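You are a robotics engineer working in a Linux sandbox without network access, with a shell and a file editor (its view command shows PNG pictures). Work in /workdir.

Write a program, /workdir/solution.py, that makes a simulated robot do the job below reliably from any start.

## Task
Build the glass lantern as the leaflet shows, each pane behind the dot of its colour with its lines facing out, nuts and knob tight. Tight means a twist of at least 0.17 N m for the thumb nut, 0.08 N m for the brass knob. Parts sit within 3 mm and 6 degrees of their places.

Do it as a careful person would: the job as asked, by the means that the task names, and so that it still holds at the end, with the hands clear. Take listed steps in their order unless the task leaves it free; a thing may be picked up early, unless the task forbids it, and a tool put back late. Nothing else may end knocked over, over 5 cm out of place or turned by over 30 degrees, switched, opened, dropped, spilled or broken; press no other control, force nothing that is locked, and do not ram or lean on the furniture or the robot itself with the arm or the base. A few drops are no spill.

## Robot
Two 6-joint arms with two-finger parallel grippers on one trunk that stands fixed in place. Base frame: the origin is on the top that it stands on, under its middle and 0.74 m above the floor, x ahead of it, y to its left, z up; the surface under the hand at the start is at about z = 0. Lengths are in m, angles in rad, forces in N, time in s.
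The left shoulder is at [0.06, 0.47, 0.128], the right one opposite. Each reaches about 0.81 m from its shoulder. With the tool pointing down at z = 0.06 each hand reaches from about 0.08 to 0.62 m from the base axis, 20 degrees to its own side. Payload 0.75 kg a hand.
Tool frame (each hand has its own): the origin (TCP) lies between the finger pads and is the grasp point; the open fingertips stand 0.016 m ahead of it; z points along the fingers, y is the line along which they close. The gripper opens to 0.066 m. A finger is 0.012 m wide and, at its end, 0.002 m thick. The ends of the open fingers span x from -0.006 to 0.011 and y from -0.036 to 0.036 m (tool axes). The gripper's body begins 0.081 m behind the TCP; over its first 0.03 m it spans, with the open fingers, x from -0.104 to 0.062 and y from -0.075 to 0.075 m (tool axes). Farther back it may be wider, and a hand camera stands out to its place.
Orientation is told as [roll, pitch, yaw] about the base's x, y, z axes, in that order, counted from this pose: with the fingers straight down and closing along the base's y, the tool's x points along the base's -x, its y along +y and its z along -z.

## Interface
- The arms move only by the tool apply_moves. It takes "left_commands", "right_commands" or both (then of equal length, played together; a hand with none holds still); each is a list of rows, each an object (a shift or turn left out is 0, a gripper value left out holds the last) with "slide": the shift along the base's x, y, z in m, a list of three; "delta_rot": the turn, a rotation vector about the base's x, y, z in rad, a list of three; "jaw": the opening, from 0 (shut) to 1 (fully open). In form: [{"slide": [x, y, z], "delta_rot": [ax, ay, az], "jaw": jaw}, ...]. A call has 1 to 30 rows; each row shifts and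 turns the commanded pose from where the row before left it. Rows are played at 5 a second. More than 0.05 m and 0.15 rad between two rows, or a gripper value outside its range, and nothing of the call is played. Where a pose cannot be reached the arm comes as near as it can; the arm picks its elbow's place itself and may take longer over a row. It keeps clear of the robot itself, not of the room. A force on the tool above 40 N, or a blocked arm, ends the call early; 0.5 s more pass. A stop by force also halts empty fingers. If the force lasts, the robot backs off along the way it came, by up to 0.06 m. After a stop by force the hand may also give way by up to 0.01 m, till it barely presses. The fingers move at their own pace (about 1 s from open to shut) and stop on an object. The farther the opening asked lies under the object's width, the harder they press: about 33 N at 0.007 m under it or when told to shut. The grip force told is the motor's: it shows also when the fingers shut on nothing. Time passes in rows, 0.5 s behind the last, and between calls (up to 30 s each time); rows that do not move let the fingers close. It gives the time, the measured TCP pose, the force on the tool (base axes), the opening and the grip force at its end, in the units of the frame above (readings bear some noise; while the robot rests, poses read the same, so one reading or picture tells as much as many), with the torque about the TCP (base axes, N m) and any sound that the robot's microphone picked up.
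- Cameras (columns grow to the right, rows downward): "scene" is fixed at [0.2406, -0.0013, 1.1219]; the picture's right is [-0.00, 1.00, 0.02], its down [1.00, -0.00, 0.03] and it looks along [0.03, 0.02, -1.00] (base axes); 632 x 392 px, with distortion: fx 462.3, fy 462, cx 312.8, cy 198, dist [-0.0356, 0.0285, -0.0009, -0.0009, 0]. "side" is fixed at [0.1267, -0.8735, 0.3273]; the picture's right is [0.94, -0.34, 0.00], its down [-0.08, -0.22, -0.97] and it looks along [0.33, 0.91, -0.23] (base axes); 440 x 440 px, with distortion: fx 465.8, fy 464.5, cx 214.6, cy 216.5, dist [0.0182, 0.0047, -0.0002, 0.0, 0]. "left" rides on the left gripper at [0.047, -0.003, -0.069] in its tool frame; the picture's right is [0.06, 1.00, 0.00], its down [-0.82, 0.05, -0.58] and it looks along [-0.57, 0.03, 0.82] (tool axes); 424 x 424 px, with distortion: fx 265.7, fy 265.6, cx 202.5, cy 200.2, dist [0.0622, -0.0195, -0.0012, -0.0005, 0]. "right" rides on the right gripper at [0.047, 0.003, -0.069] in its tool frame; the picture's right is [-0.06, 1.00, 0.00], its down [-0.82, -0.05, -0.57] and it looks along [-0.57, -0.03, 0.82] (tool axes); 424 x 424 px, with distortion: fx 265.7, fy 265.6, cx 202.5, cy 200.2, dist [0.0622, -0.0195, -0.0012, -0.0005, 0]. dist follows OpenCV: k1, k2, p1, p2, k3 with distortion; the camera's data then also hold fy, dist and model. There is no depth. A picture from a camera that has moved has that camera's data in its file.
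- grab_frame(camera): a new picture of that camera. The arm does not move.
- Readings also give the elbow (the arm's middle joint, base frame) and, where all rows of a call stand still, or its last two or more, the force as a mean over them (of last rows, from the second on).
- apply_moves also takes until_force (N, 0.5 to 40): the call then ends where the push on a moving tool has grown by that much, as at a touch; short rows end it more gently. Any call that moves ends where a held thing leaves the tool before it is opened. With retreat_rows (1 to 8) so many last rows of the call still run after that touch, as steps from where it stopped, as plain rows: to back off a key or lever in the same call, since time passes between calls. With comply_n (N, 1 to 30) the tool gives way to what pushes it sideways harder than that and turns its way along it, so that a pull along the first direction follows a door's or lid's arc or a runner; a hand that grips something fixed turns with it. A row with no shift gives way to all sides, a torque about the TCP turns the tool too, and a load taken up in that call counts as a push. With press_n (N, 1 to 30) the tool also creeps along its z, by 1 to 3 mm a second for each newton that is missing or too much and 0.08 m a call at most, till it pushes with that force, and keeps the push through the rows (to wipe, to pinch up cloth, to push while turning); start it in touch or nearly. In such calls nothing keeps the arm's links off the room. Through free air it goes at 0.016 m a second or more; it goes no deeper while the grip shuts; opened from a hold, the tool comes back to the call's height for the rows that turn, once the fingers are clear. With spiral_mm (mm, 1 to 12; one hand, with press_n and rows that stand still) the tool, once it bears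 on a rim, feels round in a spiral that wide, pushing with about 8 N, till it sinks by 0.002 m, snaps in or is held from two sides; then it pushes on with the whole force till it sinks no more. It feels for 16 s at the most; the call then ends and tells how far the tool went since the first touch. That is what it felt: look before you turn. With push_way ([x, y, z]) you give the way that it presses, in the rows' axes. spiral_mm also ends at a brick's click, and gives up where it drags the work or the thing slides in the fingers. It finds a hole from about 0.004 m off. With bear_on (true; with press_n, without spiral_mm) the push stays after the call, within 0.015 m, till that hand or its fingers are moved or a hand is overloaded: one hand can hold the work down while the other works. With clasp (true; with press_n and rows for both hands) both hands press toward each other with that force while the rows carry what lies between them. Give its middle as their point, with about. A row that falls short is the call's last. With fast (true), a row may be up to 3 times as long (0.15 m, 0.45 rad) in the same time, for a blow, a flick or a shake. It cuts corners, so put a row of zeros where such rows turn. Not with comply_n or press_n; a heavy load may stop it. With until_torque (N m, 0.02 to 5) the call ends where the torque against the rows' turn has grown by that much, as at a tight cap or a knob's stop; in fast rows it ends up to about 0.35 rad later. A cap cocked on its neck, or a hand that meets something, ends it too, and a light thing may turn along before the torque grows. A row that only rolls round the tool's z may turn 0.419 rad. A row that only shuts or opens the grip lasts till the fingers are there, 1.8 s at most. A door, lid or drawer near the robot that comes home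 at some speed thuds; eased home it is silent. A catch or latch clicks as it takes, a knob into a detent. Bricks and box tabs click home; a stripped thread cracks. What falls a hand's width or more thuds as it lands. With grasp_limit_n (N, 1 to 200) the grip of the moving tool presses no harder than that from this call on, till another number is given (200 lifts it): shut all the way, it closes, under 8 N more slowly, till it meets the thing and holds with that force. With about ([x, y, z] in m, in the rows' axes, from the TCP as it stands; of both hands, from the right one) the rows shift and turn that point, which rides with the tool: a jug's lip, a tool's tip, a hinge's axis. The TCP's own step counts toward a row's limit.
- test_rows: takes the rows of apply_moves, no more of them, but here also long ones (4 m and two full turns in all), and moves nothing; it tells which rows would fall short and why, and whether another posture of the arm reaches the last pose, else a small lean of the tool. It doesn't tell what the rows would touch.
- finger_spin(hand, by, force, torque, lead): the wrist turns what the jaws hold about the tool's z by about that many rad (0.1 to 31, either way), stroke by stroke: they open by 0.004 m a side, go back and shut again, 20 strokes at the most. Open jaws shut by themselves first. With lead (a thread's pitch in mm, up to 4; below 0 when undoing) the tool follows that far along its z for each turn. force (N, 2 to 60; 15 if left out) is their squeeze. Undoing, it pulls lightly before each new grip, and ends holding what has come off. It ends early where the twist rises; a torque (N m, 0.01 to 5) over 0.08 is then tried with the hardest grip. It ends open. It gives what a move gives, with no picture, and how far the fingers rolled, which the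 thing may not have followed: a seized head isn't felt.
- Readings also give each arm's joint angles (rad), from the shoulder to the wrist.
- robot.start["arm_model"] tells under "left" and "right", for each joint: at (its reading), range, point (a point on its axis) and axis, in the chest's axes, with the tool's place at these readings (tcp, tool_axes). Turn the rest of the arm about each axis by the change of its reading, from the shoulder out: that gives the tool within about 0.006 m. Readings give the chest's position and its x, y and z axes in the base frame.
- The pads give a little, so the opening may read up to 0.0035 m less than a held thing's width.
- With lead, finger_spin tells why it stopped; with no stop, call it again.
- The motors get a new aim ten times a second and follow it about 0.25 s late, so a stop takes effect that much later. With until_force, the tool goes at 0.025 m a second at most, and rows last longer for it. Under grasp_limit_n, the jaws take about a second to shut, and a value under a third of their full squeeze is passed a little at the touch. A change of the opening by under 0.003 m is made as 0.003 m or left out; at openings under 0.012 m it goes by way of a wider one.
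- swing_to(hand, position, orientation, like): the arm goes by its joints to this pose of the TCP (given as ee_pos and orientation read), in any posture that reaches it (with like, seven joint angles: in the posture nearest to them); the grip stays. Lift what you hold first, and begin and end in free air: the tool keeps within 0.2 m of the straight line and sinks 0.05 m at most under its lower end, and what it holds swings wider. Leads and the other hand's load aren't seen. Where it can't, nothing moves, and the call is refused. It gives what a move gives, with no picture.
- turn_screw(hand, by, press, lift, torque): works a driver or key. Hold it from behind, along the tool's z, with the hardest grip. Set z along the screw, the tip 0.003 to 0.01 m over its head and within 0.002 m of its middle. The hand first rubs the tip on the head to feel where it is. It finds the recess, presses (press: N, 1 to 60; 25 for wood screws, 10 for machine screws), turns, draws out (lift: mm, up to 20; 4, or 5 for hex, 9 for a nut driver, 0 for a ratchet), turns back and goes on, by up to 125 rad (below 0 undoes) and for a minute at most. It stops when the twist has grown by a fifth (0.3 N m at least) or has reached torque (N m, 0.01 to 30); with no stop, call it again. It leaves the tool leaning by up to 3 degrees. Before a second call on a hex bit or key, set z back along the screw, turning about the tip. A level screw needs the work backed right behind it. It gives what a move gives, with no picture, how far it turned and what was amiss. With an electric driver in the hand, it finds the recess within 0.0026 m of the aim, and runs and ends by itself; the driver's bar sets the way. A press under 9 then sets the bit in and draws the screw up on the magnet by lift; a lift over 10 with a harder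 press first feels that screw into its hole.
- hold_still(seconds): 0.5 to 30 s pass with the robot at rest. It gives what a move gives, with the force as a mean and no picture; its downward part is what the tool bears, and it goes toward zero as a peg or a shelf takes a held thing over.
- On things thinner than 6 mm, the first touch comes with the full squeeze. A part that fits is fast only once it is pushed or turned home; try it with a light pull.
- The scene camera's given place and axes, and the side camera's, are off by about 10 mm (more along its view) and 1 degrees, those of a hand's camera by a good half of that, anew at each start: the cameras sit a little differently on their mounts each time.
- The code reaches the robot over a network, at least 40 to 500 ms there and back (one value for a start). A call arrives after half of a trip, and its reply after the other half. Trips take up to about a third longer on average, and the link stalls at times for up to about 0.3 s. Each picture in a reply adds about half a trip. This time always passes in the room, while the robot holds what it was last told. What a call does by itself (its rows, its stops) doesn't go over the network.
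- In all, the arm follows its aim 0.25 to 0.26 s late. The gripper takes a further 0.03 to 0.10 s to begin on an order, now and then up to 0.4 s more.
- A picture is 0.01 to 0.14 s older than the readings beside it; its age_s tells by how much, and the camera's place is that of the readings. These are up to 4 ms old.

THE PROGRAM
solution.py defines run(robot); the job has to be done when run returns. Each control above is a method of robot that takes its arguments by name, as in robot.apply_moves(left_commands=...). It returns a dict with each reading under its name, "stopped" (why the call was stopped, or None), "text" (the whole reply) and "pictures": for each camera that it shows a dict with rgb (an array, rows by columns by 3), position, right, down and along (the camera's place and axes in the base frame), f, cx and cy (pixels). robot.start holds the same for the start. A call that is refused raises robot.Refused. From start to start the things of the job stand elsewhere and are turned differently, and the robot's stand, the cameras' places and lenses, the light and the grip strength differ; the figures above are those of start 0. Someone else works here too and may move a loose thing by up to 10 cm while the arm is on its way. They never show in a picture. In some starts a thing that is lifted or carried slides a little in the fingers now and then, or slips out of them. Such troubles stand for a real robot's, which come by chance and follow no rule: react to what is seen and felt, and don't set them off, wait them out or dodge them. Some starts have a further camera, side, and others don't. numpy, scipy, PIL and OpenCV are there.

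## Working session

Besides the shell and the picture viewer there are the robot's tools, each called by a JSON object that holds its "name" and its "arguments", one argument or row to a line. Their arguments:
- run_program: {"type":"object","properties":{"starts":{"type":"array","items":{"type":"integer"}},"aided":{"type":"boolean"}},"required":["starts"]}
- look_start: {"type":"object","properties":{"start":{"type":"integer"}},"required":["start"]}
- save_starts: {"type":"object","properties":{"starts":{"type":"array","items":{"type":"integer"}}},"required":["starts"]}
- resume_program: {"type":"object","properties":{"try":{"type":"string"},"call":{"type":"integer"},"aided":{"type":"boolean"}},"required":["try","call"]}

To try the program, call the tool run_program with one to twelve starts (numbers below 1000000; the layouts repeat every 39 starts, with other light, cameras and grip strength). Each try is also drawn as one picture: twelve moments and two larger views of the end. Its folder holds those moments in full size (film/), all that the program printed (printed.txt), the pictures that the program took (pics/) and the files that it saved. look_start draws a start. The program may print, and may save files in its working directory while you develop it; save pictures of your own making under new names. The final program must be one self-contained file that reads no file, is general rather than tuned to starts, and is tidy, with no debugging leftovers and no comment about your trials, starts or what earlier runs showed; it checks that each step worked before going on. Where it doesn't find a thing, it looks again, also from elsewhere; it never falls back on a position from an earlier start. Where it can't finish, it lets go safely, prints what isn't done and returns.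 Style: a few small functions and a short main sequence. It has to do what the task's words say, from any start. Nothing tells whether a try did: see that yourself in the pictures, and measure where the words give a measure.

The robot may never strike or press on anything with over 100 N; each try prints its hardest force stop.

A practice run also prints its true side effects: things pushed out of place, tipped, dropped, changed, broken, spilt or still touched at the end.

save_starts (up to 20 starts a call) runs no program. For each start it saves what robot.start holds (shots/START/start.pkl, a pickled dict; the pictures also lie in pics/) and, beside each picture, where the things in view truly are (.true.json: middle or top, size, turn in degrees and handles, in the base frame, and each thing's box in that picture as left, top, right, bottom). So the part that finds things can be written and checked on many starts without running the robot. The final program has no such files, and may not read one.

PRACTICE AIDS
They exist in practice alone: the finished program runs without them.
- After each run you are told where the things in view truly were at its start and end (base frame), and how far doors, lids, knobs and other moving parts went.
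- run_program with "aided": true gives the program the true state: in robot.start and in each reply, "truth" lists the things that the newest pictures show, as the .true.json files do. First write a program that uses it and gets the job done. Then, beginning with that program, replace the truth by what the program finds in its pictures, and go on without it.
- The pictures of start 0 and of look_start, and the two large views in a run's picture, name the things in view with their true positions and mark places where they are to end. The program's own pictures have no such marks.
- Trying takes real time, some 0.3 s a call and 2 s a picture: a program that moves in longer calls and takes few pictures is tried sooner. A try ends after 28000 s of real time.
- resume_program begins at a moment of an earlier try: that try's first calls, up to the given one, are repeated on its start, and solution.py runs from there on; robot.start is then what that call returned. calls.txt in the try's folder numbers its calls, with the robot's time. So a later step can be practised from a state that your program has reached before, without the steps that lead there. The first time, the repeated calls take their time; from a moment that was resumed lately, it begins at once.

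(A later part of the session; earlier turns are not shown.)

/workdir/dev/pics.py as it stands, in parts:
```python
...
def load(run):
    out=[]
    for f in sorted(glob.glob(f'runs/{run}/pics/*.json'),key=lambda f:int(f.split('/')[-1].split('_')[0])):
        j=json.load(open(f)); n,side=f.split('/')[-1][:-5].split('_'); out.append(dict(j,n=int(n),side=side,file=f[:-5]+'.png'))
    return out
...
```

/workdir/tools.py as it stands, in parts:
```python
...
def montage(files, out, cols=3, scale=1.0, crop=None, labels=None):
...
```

```bash
cd /workdir; cat src/g_find.py
```

```text
# ---------------------------------------------------------------- finding things

Look = collections.namedtuple("Look", "count levels top radius tint share")
LOOKS = {
    "base": Look(1, [0], 0.017, BASE_RADIUS, (-0.12, -0.2, -0.8), 0.6),
    "ring": Look(1, [0, 0.016], RING_HEIGHT, RING_RADIUS, (0.15, -0.05, -0.8), 0.4),
    "post": Look(6, [0, 0.014], POST_HEIGHT, 0.012, (0.19, -0.03, -1.15), 0.5),
    "pane": Look(6, [0.012], PANE_HEIGHT, 0.003, None, 0.47),
    "cap": Look(1, [0], 0.0075, 0.034, (0.55, 0.3, -0.6), 0.55),
    "candle": Look(1, [0], 0.0485, 0.02, (-0.13, -0.19, 0.2), 0.5),
    "cup": Look(1, [0], 0.032, 0.0235, (-0.06, -0.09, -0.14), 0.33),
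    "nut": Look(3, [0, 0.014], 0.012, 0.0125, (0.05, 0.4, -0.15), 0.55),
    "knob": Look(1, [0], 0.02, 0.0125, (0.09, 0.45, -0.35), 0.55),
}
BRASS = ("nut", "knob")
SLANTS = {"nut": 0.6, "knob": 0.15}
TOPPLED = {"nut": [np.pi / 2], "knob": [1.17, np.pi / 2]}
PERCHES = {"cup": 0.023, "candle": 0.023, "ring": max(ROD_TOPS), "nut": ROOF, "cap": ROOF, "knob": ROOF}
HUES = {"red": -0.1, "orange": 0.95, "yellow": 1.55, "green": 2.2, "blue": -2.05, "purple": -1.2}
LEAFLET = (0.19, 0.42, 0.21)


def wood_tint(view):
    """The tint of the table top in a view: that of the brighter half of what it shows at table level."""
    cells = CELLS[20:260:4, 20:-20:4].reshape(-1, 3)
    uv = view.project(cells[view.shows(cells)])
    if len(uv) < 20:
        uv = np.argwhere(view.unhidden[::8, ::8] > 0.9)[:, ::-1] * 8
    tints = tint_of(sample(view.image, uv[None])[0])
    return np.median(tints[tints[:, 2] >= np.median(tints[:, 2])], axis=0)


class Survey:
    """Views from above, laid over each other on level planes: what is at a plane's height comes out sharp."""

    def __init__(self, views):
        self.views = views
        for view in views:
            view.wood = wood_tint(view)

    def from_above(self, height):
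        """For each view: its picture on the plane, and how well it sees each cell."""
        cells = cv2.resize(CELLS, None, fx=0.2, fy=0.2, interpolation=cv2.INTER_AREA) + height * Z
        for view in self.views:
            ray = view.pose[:3, 3] - cells
            weight = 0.09 * ray[..., 2] ** 4 / norm(ray, axis=2) ** 6
            maps = cv2.resize(np.dstack([view.project(cells), weight]).astype(np.float32), CELLS.shape[1::-1])
            yield view, sample(view.image, maps), maps[..., 2] * sample(view.unhidden, maps).clip(0, 1)

    def layer(self, height):
        """The mean grain and the mean tint, against the wood's, on a plane."""
        total, weights = 0, 0.02
        for view, image, weight in self.from_above(height):
            total = total + np.dstack([grain_of(image, 0.3), tint_of(image) - view.wood]) * weight[..., None]
            weights = weights + weight
        return np.split(total / weights[..., None], [2], axis=2)

    def covered(self):
        """The cells where the views agree that something other than the bare table is seen."""
        odd, weights = 0, 0.002
        for view, image, weight in self.from_above(0.004):
            red, green, bright = np.moveaxis(cv2.GaussianBlur(tint_of(image) - view.wood, (0, 0), 1), -1, 0)
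            odd = odd + weight * ((abs(red - 0.25 * green) > 0.06) | (abs(green - 0.1) > 0.27) | (bright < -0.8))
            weights = weights + weight
        return odd > 0.6 * weights

    def nearest(self, point, count):
        """The views that show a point best."""
        views = [view for view in self.views if view.shows(point[None])[0] and norm(view.pose[:3, 3] - point) < 0.65]
        return sorted(views, key=lambda view: norm((view.pose[:3, 3] - point) * [1.5, 1.5, 1]))[:count]

    def tints(self, points):
        """The tints of some neighbouring points in each of the nearest views."""
        views = [view for view in self.nearest(points.mean(0), 9) if view.shows(points).all()][:5]
        return np.array([tint_of(sample(view.image, view.project(points)[None])[0]) - view.wood for view in views]
                        or [0 * points])


def votes(grain, outline, yaws=(0,)):
    """For each cell, how much of a level outline lies on edges when its origin is there, and at which yaw."""
    size, best, best_yaw = int(norm(outline[:, :2], axis=1).max() / CELL) + 2, -np.inf, 0
    for yaw in yaws:
        kernels = np.zeros((2, 2 * size + 1, 2 * size + 1), np.float32)
        points, normals = (outline[:, i:i + 3] @ rot(Z * yaw).T for i in (0, 6))
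        for (x, y, _), (nx, ny, _) in zip((points / CELL).round().astype(int) + size, normals):
            kernels[:, x, y] += np.array([ny * ny - nx * nx, 2 * nx * ny]) / len(outline)
        score = sum(cv2.filter2D(grain[..., i].copy(), -1, kernels[i], borderType=cv2.BORDER_CONSTANT) for i in (0, 1))
        best, best_yaw = np.maximum(score, best), np.where(score > best, yaw, best_yaw)
    return best, best_yaw


def disc_mean(image, radius):
    disc = cv2.getStructuringElement(cv2.MORPH_ELLIPSE, (2 * int(radius / CELL) + 1,) * 2).astype(np.float32)
    return cv2.filter2D(image, -1, disc / disc.sum())


def peaks(score, count):
    spots = np.argwhere(score == ndimage.maximum_filter(score, 17))
    return [tuple(spot) for spot in spots[np.argsort(-score[tuple(spots.T)])[:count]]]


def proposals(survey, kind, count, more_levels=()):
    """Likely poses of a kind of part, the likeliest first, each with its score."""
    look, found = LOOKS[kind], []
    for level in look.levels + list(more_levels):
        grain, tint = survey.layer(level + look.top)
        if kind == "pane":
            top = np.vstack([segment(side * Y - 0.028 * X, side * Y + 0.028 * X, Y, 28) for side in (0.003, -0.003)])
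            score, yaw = votes(grain, top, np.arange(0, np.pi, np.pi / 30))
            score += 0.4 * norm(disc_mean(tint, 0.002)[..., :2], axis=2).clip(0, 0.7)
        else:
            score, yaw = votes(grain, circle(look.radius, 0, 120))
            score -= norm((disc_mean(tint, 0.8 * look.radius) - look.tint) * [1, 0.7, 0.4], axis=2)
        found += [(score[spot], upright(CELLS[spot] + level * Z, yaw[spot])) for spot in peaks(score, count)]
    return sorted(found, key=lambda pair: -pair[0])[:count]


def has_hole(survey, T, top):
    """Whether the middle of a brass part's top is much darker than the rest of it."""
    spots = np.vstack([circle(r, top, 8)[:, :3] for r in (0.0007, 0.002, 0.0035, 0.007)])
    brightness = survey.tints(carry(T, spots))[..., 2]
    return np.median(np.median(brightness[:, 24:], axis=1) - brightness[:, :24].min(1)) > 0.55


def is_clear(survey, T, top):
    """Whether the wood's own colour shows through a part."""
    red, _, bright = np.median(survey.tints(carry(T, circle(0.014, top, 12)[:, :3])), axis=(0, 1))
    return -0.2 < red < 0.06 and bright > -0.6


def groove_marks(view, T, turns):
    """How clearly the walls of a groove show in a post's top, in each of these directions from its x axis."""
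    corners = np.array([(0.0107, 0.0035, 0), (0.006, 0.0035, 0), (0.006, -0.0035, 0), (0.0107, -0.0035, 0)]) + POST_HEIGHT * Z
    walls = np.vstack([np.linspace(a, b, 6)[1:-1] + side * np.cross(b - a, Z) / norm(b - a)
                       for a, b in zip(corners, corners[1:]) for side in (0.0013, -0.0013)])
    uv = view.project(np.array([carry(T @ upright(0 * Z, turn), walls) for turn in turns]))
    sides = tint_of(sample(view.image, uv)).reshape(len(turns), 3, 2, 4, 3).mean(3)
    return np.sqrt(norm(sides[:, :, 0] - sides[:, :, 1], axis=2)).mean(1)


def groove_turn(sights):
    """The turn that puts a post's grooves where the views show them, given each view with the post's pose in it."""
    turns = np.arange(-36, 36) * np.pi / 36
    return turns[np.argmax(sum(groove_marks(view, T, turns + side) for view, T in sights for side in (SIXTH, -SIXTH)))]


def at_rest(part, T, rise, turn):
    """The freedom of a part that rests at a pose, with so much in height and in yaw, and the frame that it is told in."""
    if not part.lying:
        return [0.003, 0.003, rise, FIXED, FIXED, turn if part.handling.turns else FIXED], pose(T[:3, 3])
    middle = upright(carry(T, part.handling.height * Z), bearing(T[:3, 2]))
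    return [0.003, 0.003, rise, FIXED, 0.05 if part.kind == "knob" else FIXED, turn], middle


def best_fit(views, part, starts):
    """Fits a resting part to the views from each start. Gives the best pose, and each view's own pose and share."""
    T = max((fit(views, part, T, *at_rest(part, T, 0.002, 0.2), (4, 3, 2)) for T in starts), key=lambda x: x[1])[0]
    return T, *zip(*[fit([view], part, T, [0.0015] * 3 + [FIXED] * 3, spans=(3, 2, 2))[:2] for view in views])


def examine(survey, kind, T):
    """Fits a standing part to the nearest views; gives its pose and the share of its outline that they show."""
    views = survey.nearest(carry(T, LOOKS[kind].top * Z), 4)
    yaws = {"post": np.arange(12) * np.pi / 6, "ring": np.arange(20) * SIXTH / 20}.get(kind, [0])
    T, poses, shares = best_fit(views, Part(kind, T), [T @ upright(0 * Z, yaw) for yaw in yaws])
    if kind == "post":
        T = T @ upright(0 * Z, groove_turn(list(zip(views, poses))))
    return T, np.mean(shares) * is_genuine(survey, kind, T, np.mean(shares))


def examine_lying(survey, kind, T):
    """The same for a part that has fallen on its side."""
    look = LOOKS[kind]
    views = survey.nearest(carry(T, look.top * Z), 4)
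    toppled = [pose(0.012 * Z, rot(Y * slant)) @ pose(-0.6 * look.top * Z) for slant in TOPPLED[kind]]
    levels = [ROOF] if T[2, 3] > EAVES else look.levels
    starts = [upright([*T[:2, 3], level], yaw) @ rest
              for level, yaw, rest in itertools.product(levels, np.arange(16) * np.pi / 8, toppled)]
    starts = [scan(views, SHAPES[kind], start, [0.009, 0.009, 0], count=1)[0] for start in starts]
    T, _, shares = best_fit(views, Part(kind, toppled[0]), starts)
    return T, np.mean(shares)


def is_genuine(survey, kind, T, share):
    """Tells a part whose outline fits by this share from the things that look like it."""
    top = LOOKS[kind].top
    if kind not in BRASS:
        return kind != "cup" or is_clear(survey, T, top)
    if share < LOOKS[kind].share or has_hole(survey, T, top) != (kind == "nut"):
        return False
    return share > 0.8 or all(examine_lying(survey, other, T)[1] < share for other in BRASS)


def find_parts(bench, survey, kind, examine, strictness):
    """Looks for the missing parts of a kind wherever nothing else is known to be; once it is their turn, also on the lantern."""
    look, found, parts = LOOKS[kind], [], bench.loose(kind)
    wanted, perch = look.count - len(bench.seated(kind)), [PERCHES[kind]] if kind == bench.due and kind in PERCHES else []
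    for score, T in proposals(survey, kind, 4 * look.count + 8, perch) if len(parts) < wanted else ():
        middle = carry(T, look.top / 2 * Z)
        vacant = all(solid.distance(middle) > 0.004 for solid in bench.obstacles())
        if score > -0.05 and vacant and (apart(T, bench.base.pose) < BASE_RADIUS) == (T[2, 3] in perch):
            T, share = examine(survey, kind, T) if survey.nearest(carry(T, look.top * Z), 1) else (T, 0)
            doubt = 0.25 * sum(apart(T, spot) < 0.015 for spot in bench.letdowns)
            found += [(share + score / 2 - doubt, T)] if share > strictness * look.share else []
    for _, T in sorted(found, key=lambda pair: -pair[0]):
        if len(parts) < wanted and all(apart(T, part.pose) > 0.02 for part in parts):
            parts.append(Part(kind, T))
            bench.parts.append(parts[-1])


def name_colours(tints, names):
    """Gives each of the tints another of the names, by its hue."""
    misfit = [[abs(wrap(bearing(tint) - HUES[name])) ** 2 for name in names] for tint in tints]
    return [names[index] for index in linear_sum_assignment(misfit)[1]]


def pane_colours(survey, panes, names):
    tops = segment([-0.02, 0, PANE_HEIGHT], [0.02, 0, PANE_HEIGHT], Y, 9)[:, :3]
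    return name_colours([np.median(survey.tints(carry(pane.pose, tops)), axis=(0, 1)) for pane in panes], names)


def lines_on(view, T):
    """How clearly thin upright lines show near the top of the face that looks along a pane's y axis."""
    face = np.arange(-0.023, 0.0231, 0.0005)[:, None, None] * X + 0.003 * Y + np.arange(0.076, 0.092, 0.002)[:, None] * Z
    profile = np.log(sample(view.image, view.project(carry(T, face))).clip(0) + 20).mean((1, 2))
    return np.sort(np.abs(profile - ndimage.median_filter(profile, 17, mode="nearest")))[-8:].mean()


def read_dots(survey, base):
    spot = circle(0.003, BASE_TOP, 6)[:, :3]
    tints = [np.median(survey.tints(carry(base.pose, spot + 0.08 * heading(k * SIXTH))), axis=(0, 1)) for k in range(6)]
    return name_colours(tints, COLOURS)


def rod_lengths(survey, base):
    """For each rod, how clearly it goes on above the height of the short ones."""
    scores = np.zeros(6)
    for view, k in itertools.product(survey.views, range(6)):
        stretch = Shape(lambda eye: flanks([(0.003, 0.134), (0.003, 0.141)], eye, 4, at=RODS[k]))
        _, uv, normal, _ = outline_in(view, stretch, base.pose)
        for (u, v), (nx, ny) in zip(uv.round().astype(int), normal):
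            scores[k] += view.grain[v, u] @ [nx * nx - ny * ny, 2 * nx * ny]
    return scores


def landmarks(bench, *without):
    """The parts by whose edges the lantern is told, and the solids of all the others."""
    marks = [part for part in bench.built if part.kind in ("base", "post", "ring", "cap") and part not in without]
    return marks, solids_of(part for part in bench.parts if part not in marks + list(without))


def find_lantern(bench, survey):
    """Finds anew where the base stands with all that is built on it."""
    yaw, trials = bearing(bench.base.pose[:3, 0]), []
    spots = [bench.base.pose] + [T for _, T in proposals(survey, "base", 4)]
    for turn, spot in itertools.product(np.array([0, 1, -1, 2, -2, 3]) * SIXTH / 7, spots):
        bench.shift_lantern(upright(spot[:3, 3], yaw + turn) @ inv(bench.base.pose))
        views, (marks, others) = survey.nearest(carry(spot, 0.05 * Z), 5), landmarks(bench)
        if views:
            body = Body(bench.built, bench.base.pose, [0.01, 0.01, 0.001, FIXED, FIXED, 0.1])
            hits, _ = adjust(views, marks, [body], (8, 5, 3, 3), others)
            trials.append((share_of(np.concatenate(hits)), bench.base.pose))
            if trials[-1][0] > 0.6:
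                break
    bench.shift_lantern(max(trials, key=lambda trial: trial[0])[1] @ inv(bench.base.pose))


def find_wall(survey):
    """The wall behind the table: the last long straight edge across it."""
    edge = np.vstack([segment(0.25 * side * Y, 0.52 * side * Y, X, 100) for side in (1, -1)])
    score, yaw = (values[:, len(CELLS[0]) // 2] for values in votes(survey.layer(0)[0], edge, np.arange(-4, 5) * 0.007))
    row = np.argmax(score * (CELLS[:, 0, 0] > 0.62))
    return box((0, 0.1), (-1, 1), (0, 0.7)).at(upright(CELLS[row, 0, 0] * X, yaw[row]))


def find_leaflet(survey):
    """The leaflet's stand, a tent whose foot is a rectangle of white card."""
    depth, width, height = LEAFLET
    grain, tint = survey.layer(0)
    foot = np.vstack([segment(-width / 2 * Y, width / 2 * Y, X, 200)] + [
        segment(side * Y, side * Y + depth * X, Y, 80) for side in (width / 2, -width / 2)])
    score, yaw = votes(grain, foot, np.arange(-0.3, 0.301, 0.015))
    card = cv2.boxFilter((tint[..., 1] < -0.15) * (tint[..., 2] > -0.6) * 1.0, -1, (int(width / CELL), 40), anchor=(-1, 0))
    spot = peaks(score + 0.5 * card, 1)[0]
    tent = Solid([(x, y, z) for x, z in ((0, 0), (depth, 0), (0.65 * depth, height)) for y in (-width / 2, width / 2)])
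    return tent.at(upright(CELLS[spot], yaw[spot]))


def find_clutter(bench, survey):
    """For each cell, the distance to whatever else covers the table: holders, and things that are no part of the job."""
    mask = survey.covered()
    for solid in bench.fixtures + solids_of(part for part in bench.parts if part.pose[2, 3] < 0.006 + 0.0125 * part.lying):
        mask[mask] = solid.distance(CELLS[mask] + solid.points[:, 2].min() * Z + 0.001 * Z) > 0.01
    return CELL * ndimage.distance_transform_edt(~ndimage.binary_opening(mask, np.ones((7, 7))))


def survey_poses(arm, round_):
    """Where a hand goes to look over its half of the table; each round looks from somewhat other places."""
    inward = -np.sign(arm.shoulder[1])
    fan = np.array([76, 50, 24, -2]) - 9 * (round_ % 2)
    stations = [(0.42, 0.29, 0, a) for a in fan] + [(0.2, 0.29, 0, a) for a in fan[::-1]] + [(0.47, 0.29, 2.5, a) for a in fan]
    stations += [(0.23, 0.22, 2.7, a) for a in fan[::-1]]
    swing = -0.35 * (round_ % 3)
    return [arm.within_reach(pose(arm.shoulder * [1, 1, 0] + radius * heading(inward * np.radians(angle)) + height * Z,
                                  tool_axes(inward * (np.radians(angle) + turn + swing))))
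            for radius, height, turn, angle in stations]


def take_stock(bench):
    """Looks over the whole table, and finds anew every part that is not yet in its place."""
    views = []
    for arm in bench.arms:
        for T in survey_poses(arm, bench.surveys):
            if arm.reaches(T) and gap(hand(T, OPEN), bench.fixtures) > 0.02:
                travel(bench, arm, T, opening=OPEN)
                views.append(snap(arm))
    bench.surveys += 1
    read_table(bench, Survey(views))


def read_table(bench, survey):
    bench.walls = [find_wall(survey), find_leaflet(survey)]
    bench.parts = bench.built
    find_lantern(bench, survey)
    for kind in LOOKS:
        find_parts(bench, survey, kind, examine, 0.8)
    for kind in BRASS:
        find_parts(bench, survey, kind, examine_lying, 1.1)
    if bench.loose("pane"):
        left = [colour for colour in COLOURS if colour not in [pane.colour for pane in bench.seated("pane")]]
        for pane, colour in zip(bench.loose("pane"), pane_colours(survey, bench.loose("pane"), left)):
            pane.colour = colour
    bench.clutter = find_clutter(bench, survey)
```

```bash
cd /workdir; ls runs/044_start237 | head; cat runs/044_start237/printed.txt; wc -l runs/044_start237/calls.txt; ls runs/044_start237/pics | wc -l; ls runs/044_start237/film; cat tools.py
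```

```text
calls.txt
film
film.png
pics
printed.txt
solution.py
Trouble: the knob has tipped in the fingers
Trouble: the knob has tipped in the fingers
Trouble: the knob did not stay where it was set down
Trouble: the knob is no longer where it was seen
Trouble: the knob did not stay where it was set down
Trouble: there is no way to move the knob
Trouble: the knob is no longer as it was seen
Trouble: no knob was found
Not done: knob
1984 runs/044_start237/calls.txt
1562
00_0s.png
01_91s.png
02_157s.png
03_349s.png
04_570s.png
05_972s.png
06_1200s.png
07_1649s.png
08_2032s.png
09_2777s.png
10_3251s.png
11_3727s.png
import cv2, numpy as np, glob, json, pickle
def montage(files, out, cols=3, scale=1.0, crop=None, labels=None):
    ims=[]
    for i,f in enumerate(files):
        im=cv2.imread(f) if isinstance(f,str) else f.copy()
        if crop: im=im[crop[1]:crop[3],crop[0]:crop[2]]
        if scale!=1: im=cv2.resize(im,None,fx=scale,fy=scale,interpolation=cv2.INTER_CUBIC if scale>1 else cv2.INTER_AREA)
        im=np.ascontiguousarray(im)
        lab=labels[i] if labels else (f.split('/')[-1] if isinstance(f,str) else str(i))
        cv2.putText(im,str(lab),(3,14),0,0.5,(0,0,0),3); cv2.putText(im,str(lab),(3,14),0,0.5,(0,255,255),1)
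        ims.append(im)
    h=max(i.shape[0] for i in ims); w=max(i.shape[1] for i in ims)
    rows=(len(ims)+cols-1)//cols
    M=np.zeros((rows*h,cols*w,3),np.uint8)
    for k,im in enumerate(ims):
        r,c=divmod(k,cols); M[r*h:r*h+im.shape[0],c*w:c*w+im.shape[1]]=im
    cv2.imwrite(out,M)
def plot(series, out, w=900,h=420, cols=2):
    """series: list of (title, [(x,y),...])"""
    ims=[]
    C=[(255,0,0),(0,0,255),(0,150,0),(0,140,255),(200,0,200),(0,0,0),(150,150,0)]
    for title,S in series:
        im=np.full((h,w,3),255,np.uint8)
        X=np.concatenate([np.asarray(s[0],float) for s in S]);Y=np.concatenate([np.asarray(s[1],float) for s in S])
        x0,x1,y0,y1=X.min(),X.max()+1e-9,Y.min(),Y.max()+1e-9
        fx=lambda x:(50+(np.asarray(x)-x0)/(x1-x0)*(w-70)).astype(int); fy=lambda y:(h-25-(np.asarray(y)-y0)/(y1-y0)*(h-50)).astype(int)
        def ticks(a,b):
            s=10**np.floor(np.log10((b-a)/5)); s*=min(k for k in(1,2,5,10) if (b-a)/(s*k)<=10)
            return np.arange(np.ceil(a/s),np.floor(b/s)+1)*s
        for t in ticks(x0,x1): cv2.line(im,(int(fx(t)),20),(int(fx(t)),h-20),(225,225,225)); cv2.putText(im,'%g'%round(t,6),(int(fx(t))-10,h-6),0,0.4,(0,0,0))
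        for t in ticks(y0,y1): cv2.line(im,(45,int(fy(t))),(w-15,int(fy(t))),(225,225,225)); cv2.putText(im,'%g'%round(t,6),(2,int(fy(t))+4),0,0.4,(0,0,0))
        for k,s in enumerate(S):
            P=np.c_[fx(s[0]),fy(s[1])].astype(np.int32)
            if len(s)<3: cv2.polylines(im,[P],False,C[k%7],1,cv2.LINE_AA)
            for p in P: cv2.circle(im,(int(p[0]),int(p[1])),2,C[k%7],-1)
        cv2.putText(im,title,(60,14),0,0.5,(0,0,0)); ims.append(im)
    montage(ims,out,cols,labels=[' ']*len(ims))
```

```bash
cd /workdir; grep -n "" runs/044_start237/calls.txt | sed -n '1,3p'; awk 'NR>1380' runs/044_start237/calls.txt | cut -c1-130 | head -230
```

```text
1:1 2.5 s apply_moves
2:2 6.8 s apply_moves
3:3 7.1 s grab_frame
1381 2580.6 s apply_moves
1382 2582.4 s apply_moves
1383 2584.1 s apply_moves
1384 2585.9 s apply_moves
1385 2587.6 s apply_moves
1386 2589.3 s apply_moves
1387 2591.1 s apply_moves
1388 2592.8 s apply_moves
1389 2594.6 s apply_moves
1390 2596.3 s apply_moves
1391 2598.0 s apply_moves
1392 2599.8 s apply_moves
1393 2600.9 s apply_moves
1394 2602.1 s apply_moves
1395 2608.8 s apply_moves
1396 2612.0 s apply_moves
1397 2612.2 s grab_frame
1398 2612.6 s grab_frame
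1399 2614.2 s apply_moves
1400 2615.6 s apply_moves
1401 2617.3 s apply_moves
1402 2619.2 s apply_moves
1403 2620.9 s apply_moves
1404 2622.7 s apply_moves
1405 2624.4 s apply_moves
1406 2626.2 s apply_moves
1407 2627.9 s apply_moves
1408 2629.7 s apply_moves
1409 2631.4 s apply_moves
1410 2633.2 s apply_moves
1411 2634.9 s apply_moves
1412 2636.7 s apply_moves
1413 2638.4 s apply_moves
1414 2640.1 s apply_moves
1415 2641.9 s apply_moves
1416 2643.7 s apply_moves
1417 2645.4 s apply_moves
1418 2647.1 s apply_moves
1419 2648.9 s apply_moves
1420 2650.6 s apply_moves
1421 2652.3 s apply_moves
1422 2654.1 s apply_moves
1423 2655.8 s apply_moves
1424 2657.6 s apply_moves
1425 2658.9 s apply_moves
1426 2660.1 s apply_moves
1427 2666.8 s apply_moves
1428 2670.0 s apply_moves
1429 2670.2 s grab_frame
1430 2670.5 s grab_frame
1431 2672.5 s apply_moves
1432 2673.6 s apply_moves
1433 2674.8 s apply_moves
1434 2675.0 s grab_frame
1435 2675.3 s grab_frame
1436 2677.2 s apply_moves
1437 2677.5 s grab_frame
1438 2677.8 s grab_frame
1439 2679.5 s apply_moves
1440 2680.8 s apply_moves
1441 2682.6 s apply_moves
1442 2684.4 s apply_moves
1443 2686.1 s apply_moves
1444 2687.9 s apply_moves
1445 2689.6 s apply_moves
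1446 2691.3 s apply_moves
1447 2693.1 s apply_moves
1448 2694.9 s apply_moves
1449 2696.6 s apply_moves
1450 2698.3 s apply_moves
1451 2699.9 s apply_moves
1452 2701.5 s apply_moves
1453 2703.0 s apply_moves
1454 2704.2 s apply_moves
1455 2705.3 s apply_moves
1456 2707.5 s apply_moves
1457 2707.7 s grab_frame
1458 2708.0 s grab_frame
1459 2714.2 s apply_moves
1460 2717.9 s apply_moves
1461 2718.1 s grab_frame
1462 2719.8 s apply_moves
1463 2720.9 s apply_moves
1464 2721.2 s grab_frame
1465 2722.8 s apply_moves
1466 2724.0 s apply_moves
1467 2724.3 s grab_frame
1468 2726.0 s apply_moves
1469 2728.7 s apply_moves
1470 2733.6 s apply_moves
1471 2738.8 s apply_moves
1472 2739.1 s grab_frame
1473 2739.4 s grab_frame
1474 2742.1 s apply_moves
1475 2742.4 s grab_frame
1476 2742.7 s grab_frame
1477 2745.3 s apply_moves
1478 2745.6 s grab_frame
1479 2745.9 s grab_frame
1480 2748.3 s apply_moves
1481 2748.6 s grab_frame
1482 2748.9 s grab_frame
1483 2751.4 s apply_moves
1484 2751.6 s grab_frame
1485 2752.0 s grab_frame
1486 2754.7 s apply_moves
1487 2754.9 s grab_frame
1488 2755.3 s grab_frame
1489 2756.7 s apply_moves
1490 2758.9 s apply_moves
1491 2759.2 s grab_frame
1492 2759.5 s grab_frame
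1493 2766.5 s apply_moves
1494 2772.0 s apply_moves
1495 2772.2 s grab_frame
1496 2773.9 s apply_moves
1497 2775.1 s apply_moves
1498 2775.3 s grab_frame
1499 2777.0 s apply_moves
1500 2778.1 s apply_moves
1501 2778.4 s grab_frame
1502 2780.1 s apply_moves
1503 2781.2 s apply_moves
1504 2781.4 s grab_frame
1505 2783.0 s apply_moves
1506 2785.6 s apply_moves
1507 2791.2 s apply_moves
1508 2791.5 s grab_frame
1509 2793.8 s apply_moves
1510 2795.7 s apply_moves
1511 2797.7 s apply_moves
1512 2799.7 s apply_moves
1513 2801.6 s apply_moves
1514 2802.8 s apply_moves
1515 2803.9 s apply_moves
1516 2806.1 s apply_moves
1517 2806.3 s grab_frame
1518 2808.9 s apply_moves
1519 2809.2 s grab_frame
1520 2811.2 s apply_moves
1521 2811.5 s grab_frame
1522 2813.2 s apply_moves
1523 2814.3 s apply_moves
1524 2814.6 s grab_frame
1525 2816.3 s apply_moves
1526 2817.4 s apply_moves
1527 2817.6 s grab_frame
1528 2819.2 s apply_moves
1529 2820.4 s apply_moves
1530 2820.6 s grab_frame
1531 2822.1 s apply_moves
1532 2824.6 s apply_moves
1533 2831.6 s apply_moves
1534 2833.7 s apply_moves
1535 2839.4 s apply_moves
1536 2839.7 s grab_frame
1537 2840.0 s grab_frame
1538 2843.9 s apply_moves
1539 2844.1 s grab_frame
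1540 2844.5 s grab_frame
1541 2848.0 s apply_moves
1542 2848.3 s grab_frame
1543 2848.6 s grab_frame
1544 2851.7 s apply_moves
1545 2851.9 s grab_frame
1546 2852.3 s grab_frame
1547 2855.6 s apply_moves
1548 2855.8 s grab_frame
1549 2856.2 s grab_frame
1550 2860.2 s apply_moves
1551 2860.5 s grab_frame
1552 2860.8 s grab_frame
1553 2863.7 s apply_moves
1554 2863.9 s grab_frame
1555 2864.3 s grab_frame
1556 2868.4 s apply_moves
1557 2875.2 s apply_moves
1558 2878.1 s apply_moves
1559 2878.3 s grab_frame
1560 2878.7 s grab_frame
1561 2886.8 s apply_moves
1562 2888.8 s apply_moves
1563 2889.9 s apply_moves
1564 2890.8 s apply_moves
1565 2892.0 s apply_moves
1566 2894.3 s apply_moves
1567 2895.4 s apply_moves
1568 2896.4 s apply_moves
1569 2897.5 s apply_moves
1570 2899.3 s apply_moves
1571 2905.0 s apply_moves
1572 2912.0 s apply_moves
1573 2917.6 s apply_moves
1574 2917.8 s grab_frame
1575 2920.2 s apply_moves
1576 2922.1 s apply_moves
1577 2924.1 s apply_moves
1578 2926.1 s apply_moves
1579 2927.2 s apply_moves
1580 2927.4 s grab_frame
1581 2930.7 s apply_moves
1582 2932.6 s apply_moves
1583 2934.6 s apply_moves
1584 2935.7 s apply_moves
1585 2936.9 s apply_moves
1586 2939.0 s apply_moves
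1587 2939.2 s grab_frame
1588 2940.5 s apply_moves
1589 2941.5 s apply_moves
1590 2942.6 s apply_moves
1591 2943.8 s apply_moves
1592 2947.9 s apply_moves
1593 2952.6 s apply_moves
1594 2957.1 s apply_moves
1595 2957.3 s grab_frame
1596 2960.2 s apply_moves
1597 2960.5 s grab_frame
1598 2963.4 s apply_moves
1599 2963.6 s grab_frame
1600 2966.5 s apply_moves
1601 2966.7 s grab_frame
1602 2969.8 s apply_moves
1603 2970.0 s grab_frame
1604 2972.4 s apply_moves
1605 2972.7 s grab_frame
1606 2975.1 s apply_moves
1607 2975.3 s grab_frame
1608 2977.8 s apply_moves
1609 2978.0 s grab_frame
1610 2983.9 s apply_moves
```

View /workdir/runs/044_start237/film.png

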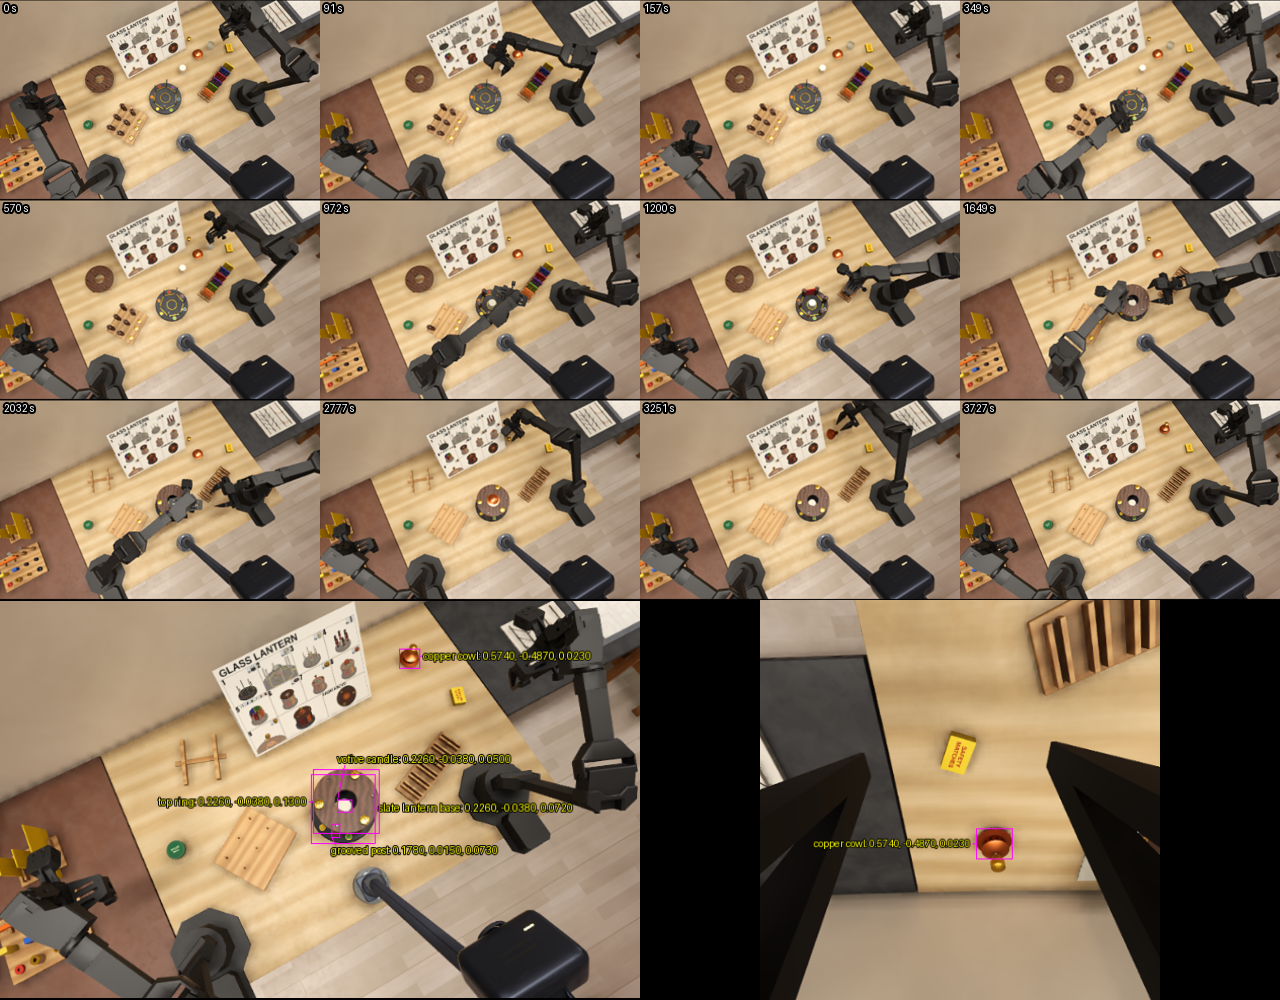

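```bash
cd /workdir; cat > tmp/a.py <<'E'
from dev.pics import *
P=load('044_start237')
import re
calls=[l.split() for l in open('runs/044_start237/calls.txt')]
g=[int(c[0]) for c in calls if c[3]=='grab_frame']
print(len(g),len(P),[ (p['n'],p['side']) for p in P[:6]], P[-1]['n'])
for p in P:
    if 1500<=p['n']<=1600: print(p['n'],p['side'],np.round(p['position'],4))
E
./py tmp/a.py | head -60
```

```text
777 781 [(0, 'left'), (0, 'scene'), (0, 'side'), (0, 'right'), (4, 'left'), (6, 'left')] 2053
1503 right [ 0.3196 -0.1007  0.2201]
1504 left [0.4133 0.0957 0.2121]
1506 right [ 0.3194 -0.1005  0.2219]
1507 left [0.4133 0.0957 0.2121]
1526 right [ 0.2379 -0.1231  0.2682]
1527 left [0.4133 0.0957 0.2121]
1530 right [ 0.3914 -0.3617  0.15  ]
1533 right [ 0.391  -0.3607  0.1242]
1536 right [ 0.3913 -0.3614  0.1023]
1541 right [ 0.207  -0.081   0.2587]
1542 left [0.3242 0.1801 0.2059]
1544 right [ 0.2084 -0.0837  0.2366]
1545 left [0.3245 0.1796 0.2061]
1547 right [ 0.2059 -0.0839  0.2367]
1548 left [0.3245 0.1791 0.2062]
1550 right [ 0.2076 -0.0842  0.2352]
1551 left [0.3246 0.1788 0.2062]
1553 right [ 0.2055 -0.0833  0.2357]
1554 left [0.3247 0.1786 0.2061]
1556 right [ 0.2056 -0.0834  0.2267]
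1557 left [0.3246 0.1786 0.2058]
1560 right [ 0.2051 -0.0822  0.2692]
1561 left [0.3247 0.1784 0.2057]
1564 right [ 0.5724 -0.4185  0.1283]
1567 right [ 0.5717 -0.4173  0.1027]
1571 right [ 0.5701 -0.4188  0.0777]
1574 right [ 0.5721 -0.4184  0.0809]
1578 right [ 0.5117 -0.4254  0.1283]
1587 right [ 0.5121 -0.4231  0.1252]
1589 right [ 0.5329 -0.423   0.1491]
1591 right [ 0.5305 -0.4243  0.1143]
1594 right [ 0.5303 -0.4219  0.093 ]
1597 right [ 0.5299 -0.4237  0.0928]
1600 right [ 0.5308 -0.4228  0.0942]
```

```bash
cd /workdir; cat > tmp/a.py <<'E'
from dev.pics import *
P=load('044_start237')
S=[p for p in P if 1560<=p['n']<=1660]
for p in S: print(p['n'],p['side'],np.round(p['position'],4),np.round(p['along'],2))
E
./py tmp/a.py | head -70
```

```text
1560 right [ 0.2051 -0.0822  0.2692] [ 0.17  0.55 -0.82]
1561 left [0.3247 0.1784 0.2057] [-0.41 -0.86 -0.29]
1564 right [ 0.5724 -0.4185  0.1283] [-0.17  0.76 -0.63]
1567 right [ 0.5717 -0.4173  0.1027] [-0.17  0.76 -0.63]
1571 right [ 0.5701 -0.4188  0.0777] [-0.17  0.76 -0.63]
1574 right [ 0.5721 -0.4184  0.0809] [-0.16  0.76 -0.63]
1578 right [ 0.5117 -0.4254  0.1283] [ 0.75 -0.   -0.66]
1587 right [ 0.5121 -0.4231  0.1252] [ 0.78 -0.   -0.63]
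1589 right [ 0.5329 -0.423   0.1491] [ 0.59  0.02 -0.81]
1591 right [ 0.5305 -0.4243  0.1143] [ 0.57  0.01 -0.82]
1594 right [ 0.5303 -0.4219  0.093 ] [ 0.57  0.01 -0.82]
1597 right [ 0.5299 -0.4237  0.0928] [ 0.57  0.01 -0.82]
1600 right [ 0.5308 -0.4228  0.0942] [ 0.57  0.01 -0.82]
1606 right [ 0.2659 -0.0185  0.2931] [-0.55 -0.22 -0.81]
1607 left [0.373  0.1448 0.2426] [-0.61 -0.74 -0.29]
1609 right [ 0.27   -0.0177  0.2633] [-0.58 -0.24 -0.78]
1610 left [0.3734 0.1443 0.2428] [-0.61 -0.74 -0.29]
1612 right [ 0.2512 -0.028   0.2767] [-0.38 -0.14 -0.91]
1613 left [0.3738 0.144  0.2427] [-0.61 -0.74 -0.29]
1615 right [ 0.2533 -0.0263  0.2744] [-0.41 -0.14 -0.9 ]
1616 left [0.374  0.1438 0.2426] [-0.61 -0.74 -0.29]
1618 right [ 0.2559 -0.0262  0.2741] [-0.42 -0.15 -0.9 ]
1619 left [0.3741 0.1436 0.2424] [-0.61 -0.74 -0.29]
1621 right [ 0.2045 -0.0554  0.2746] [ 0.2   0.14 -0.97]
1622 left [0.3742 0.1435 0.242 ] [-0.61 -0.74 -0.29]
1624 right [ 0.2048 -0.0543  0.2739] [ 0.2   0.15 -0.97]
1625 left [0.3743 0.1434 0.2417] [-0.61 -0.74 -0.29]
1629 right [ 0.1551 -0.0226  0.2339] [ 0.83 -0.21 -0.51]
1630 left [0.3745 0.1433 0.241 ] [-0.61 -0.74 -0.29]
1644 right [ 0.5838 -0.454   0.1467] [-0.03  0.28 -0.96]
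1651 right [ 0.5821 -0.4481  0.1071] [-0.03  0.2  -0.98]
1658 right [ 0.5816 -0.4464  0.1535] [-0.04  0.19 -0.98]
```

```bash
cd /workdir; cat > tmp/a.py <<'E'
from dev.pics import *
P=load('044_start237')
S=[p for p in P if 1556<=p['n']<=1630]
montage([p['file'] for p in S if p['n'] in (1560,1561,1564,1567,1571,1574,1578,1587,1589,1591,1594,1600)],'tmp/m.png',cols=4,scale=0.8)
montage([p['file'] for p in S if p['n'] in (1606,1607,1609,1610,1612,1613,1615,1616,1618,1619,1621,1622,1624,1625,1629,1630)],'tmp/m2.png',cols=4,scale=0.9)
E
./py tmp/a.py
```

```text
(no output)
```

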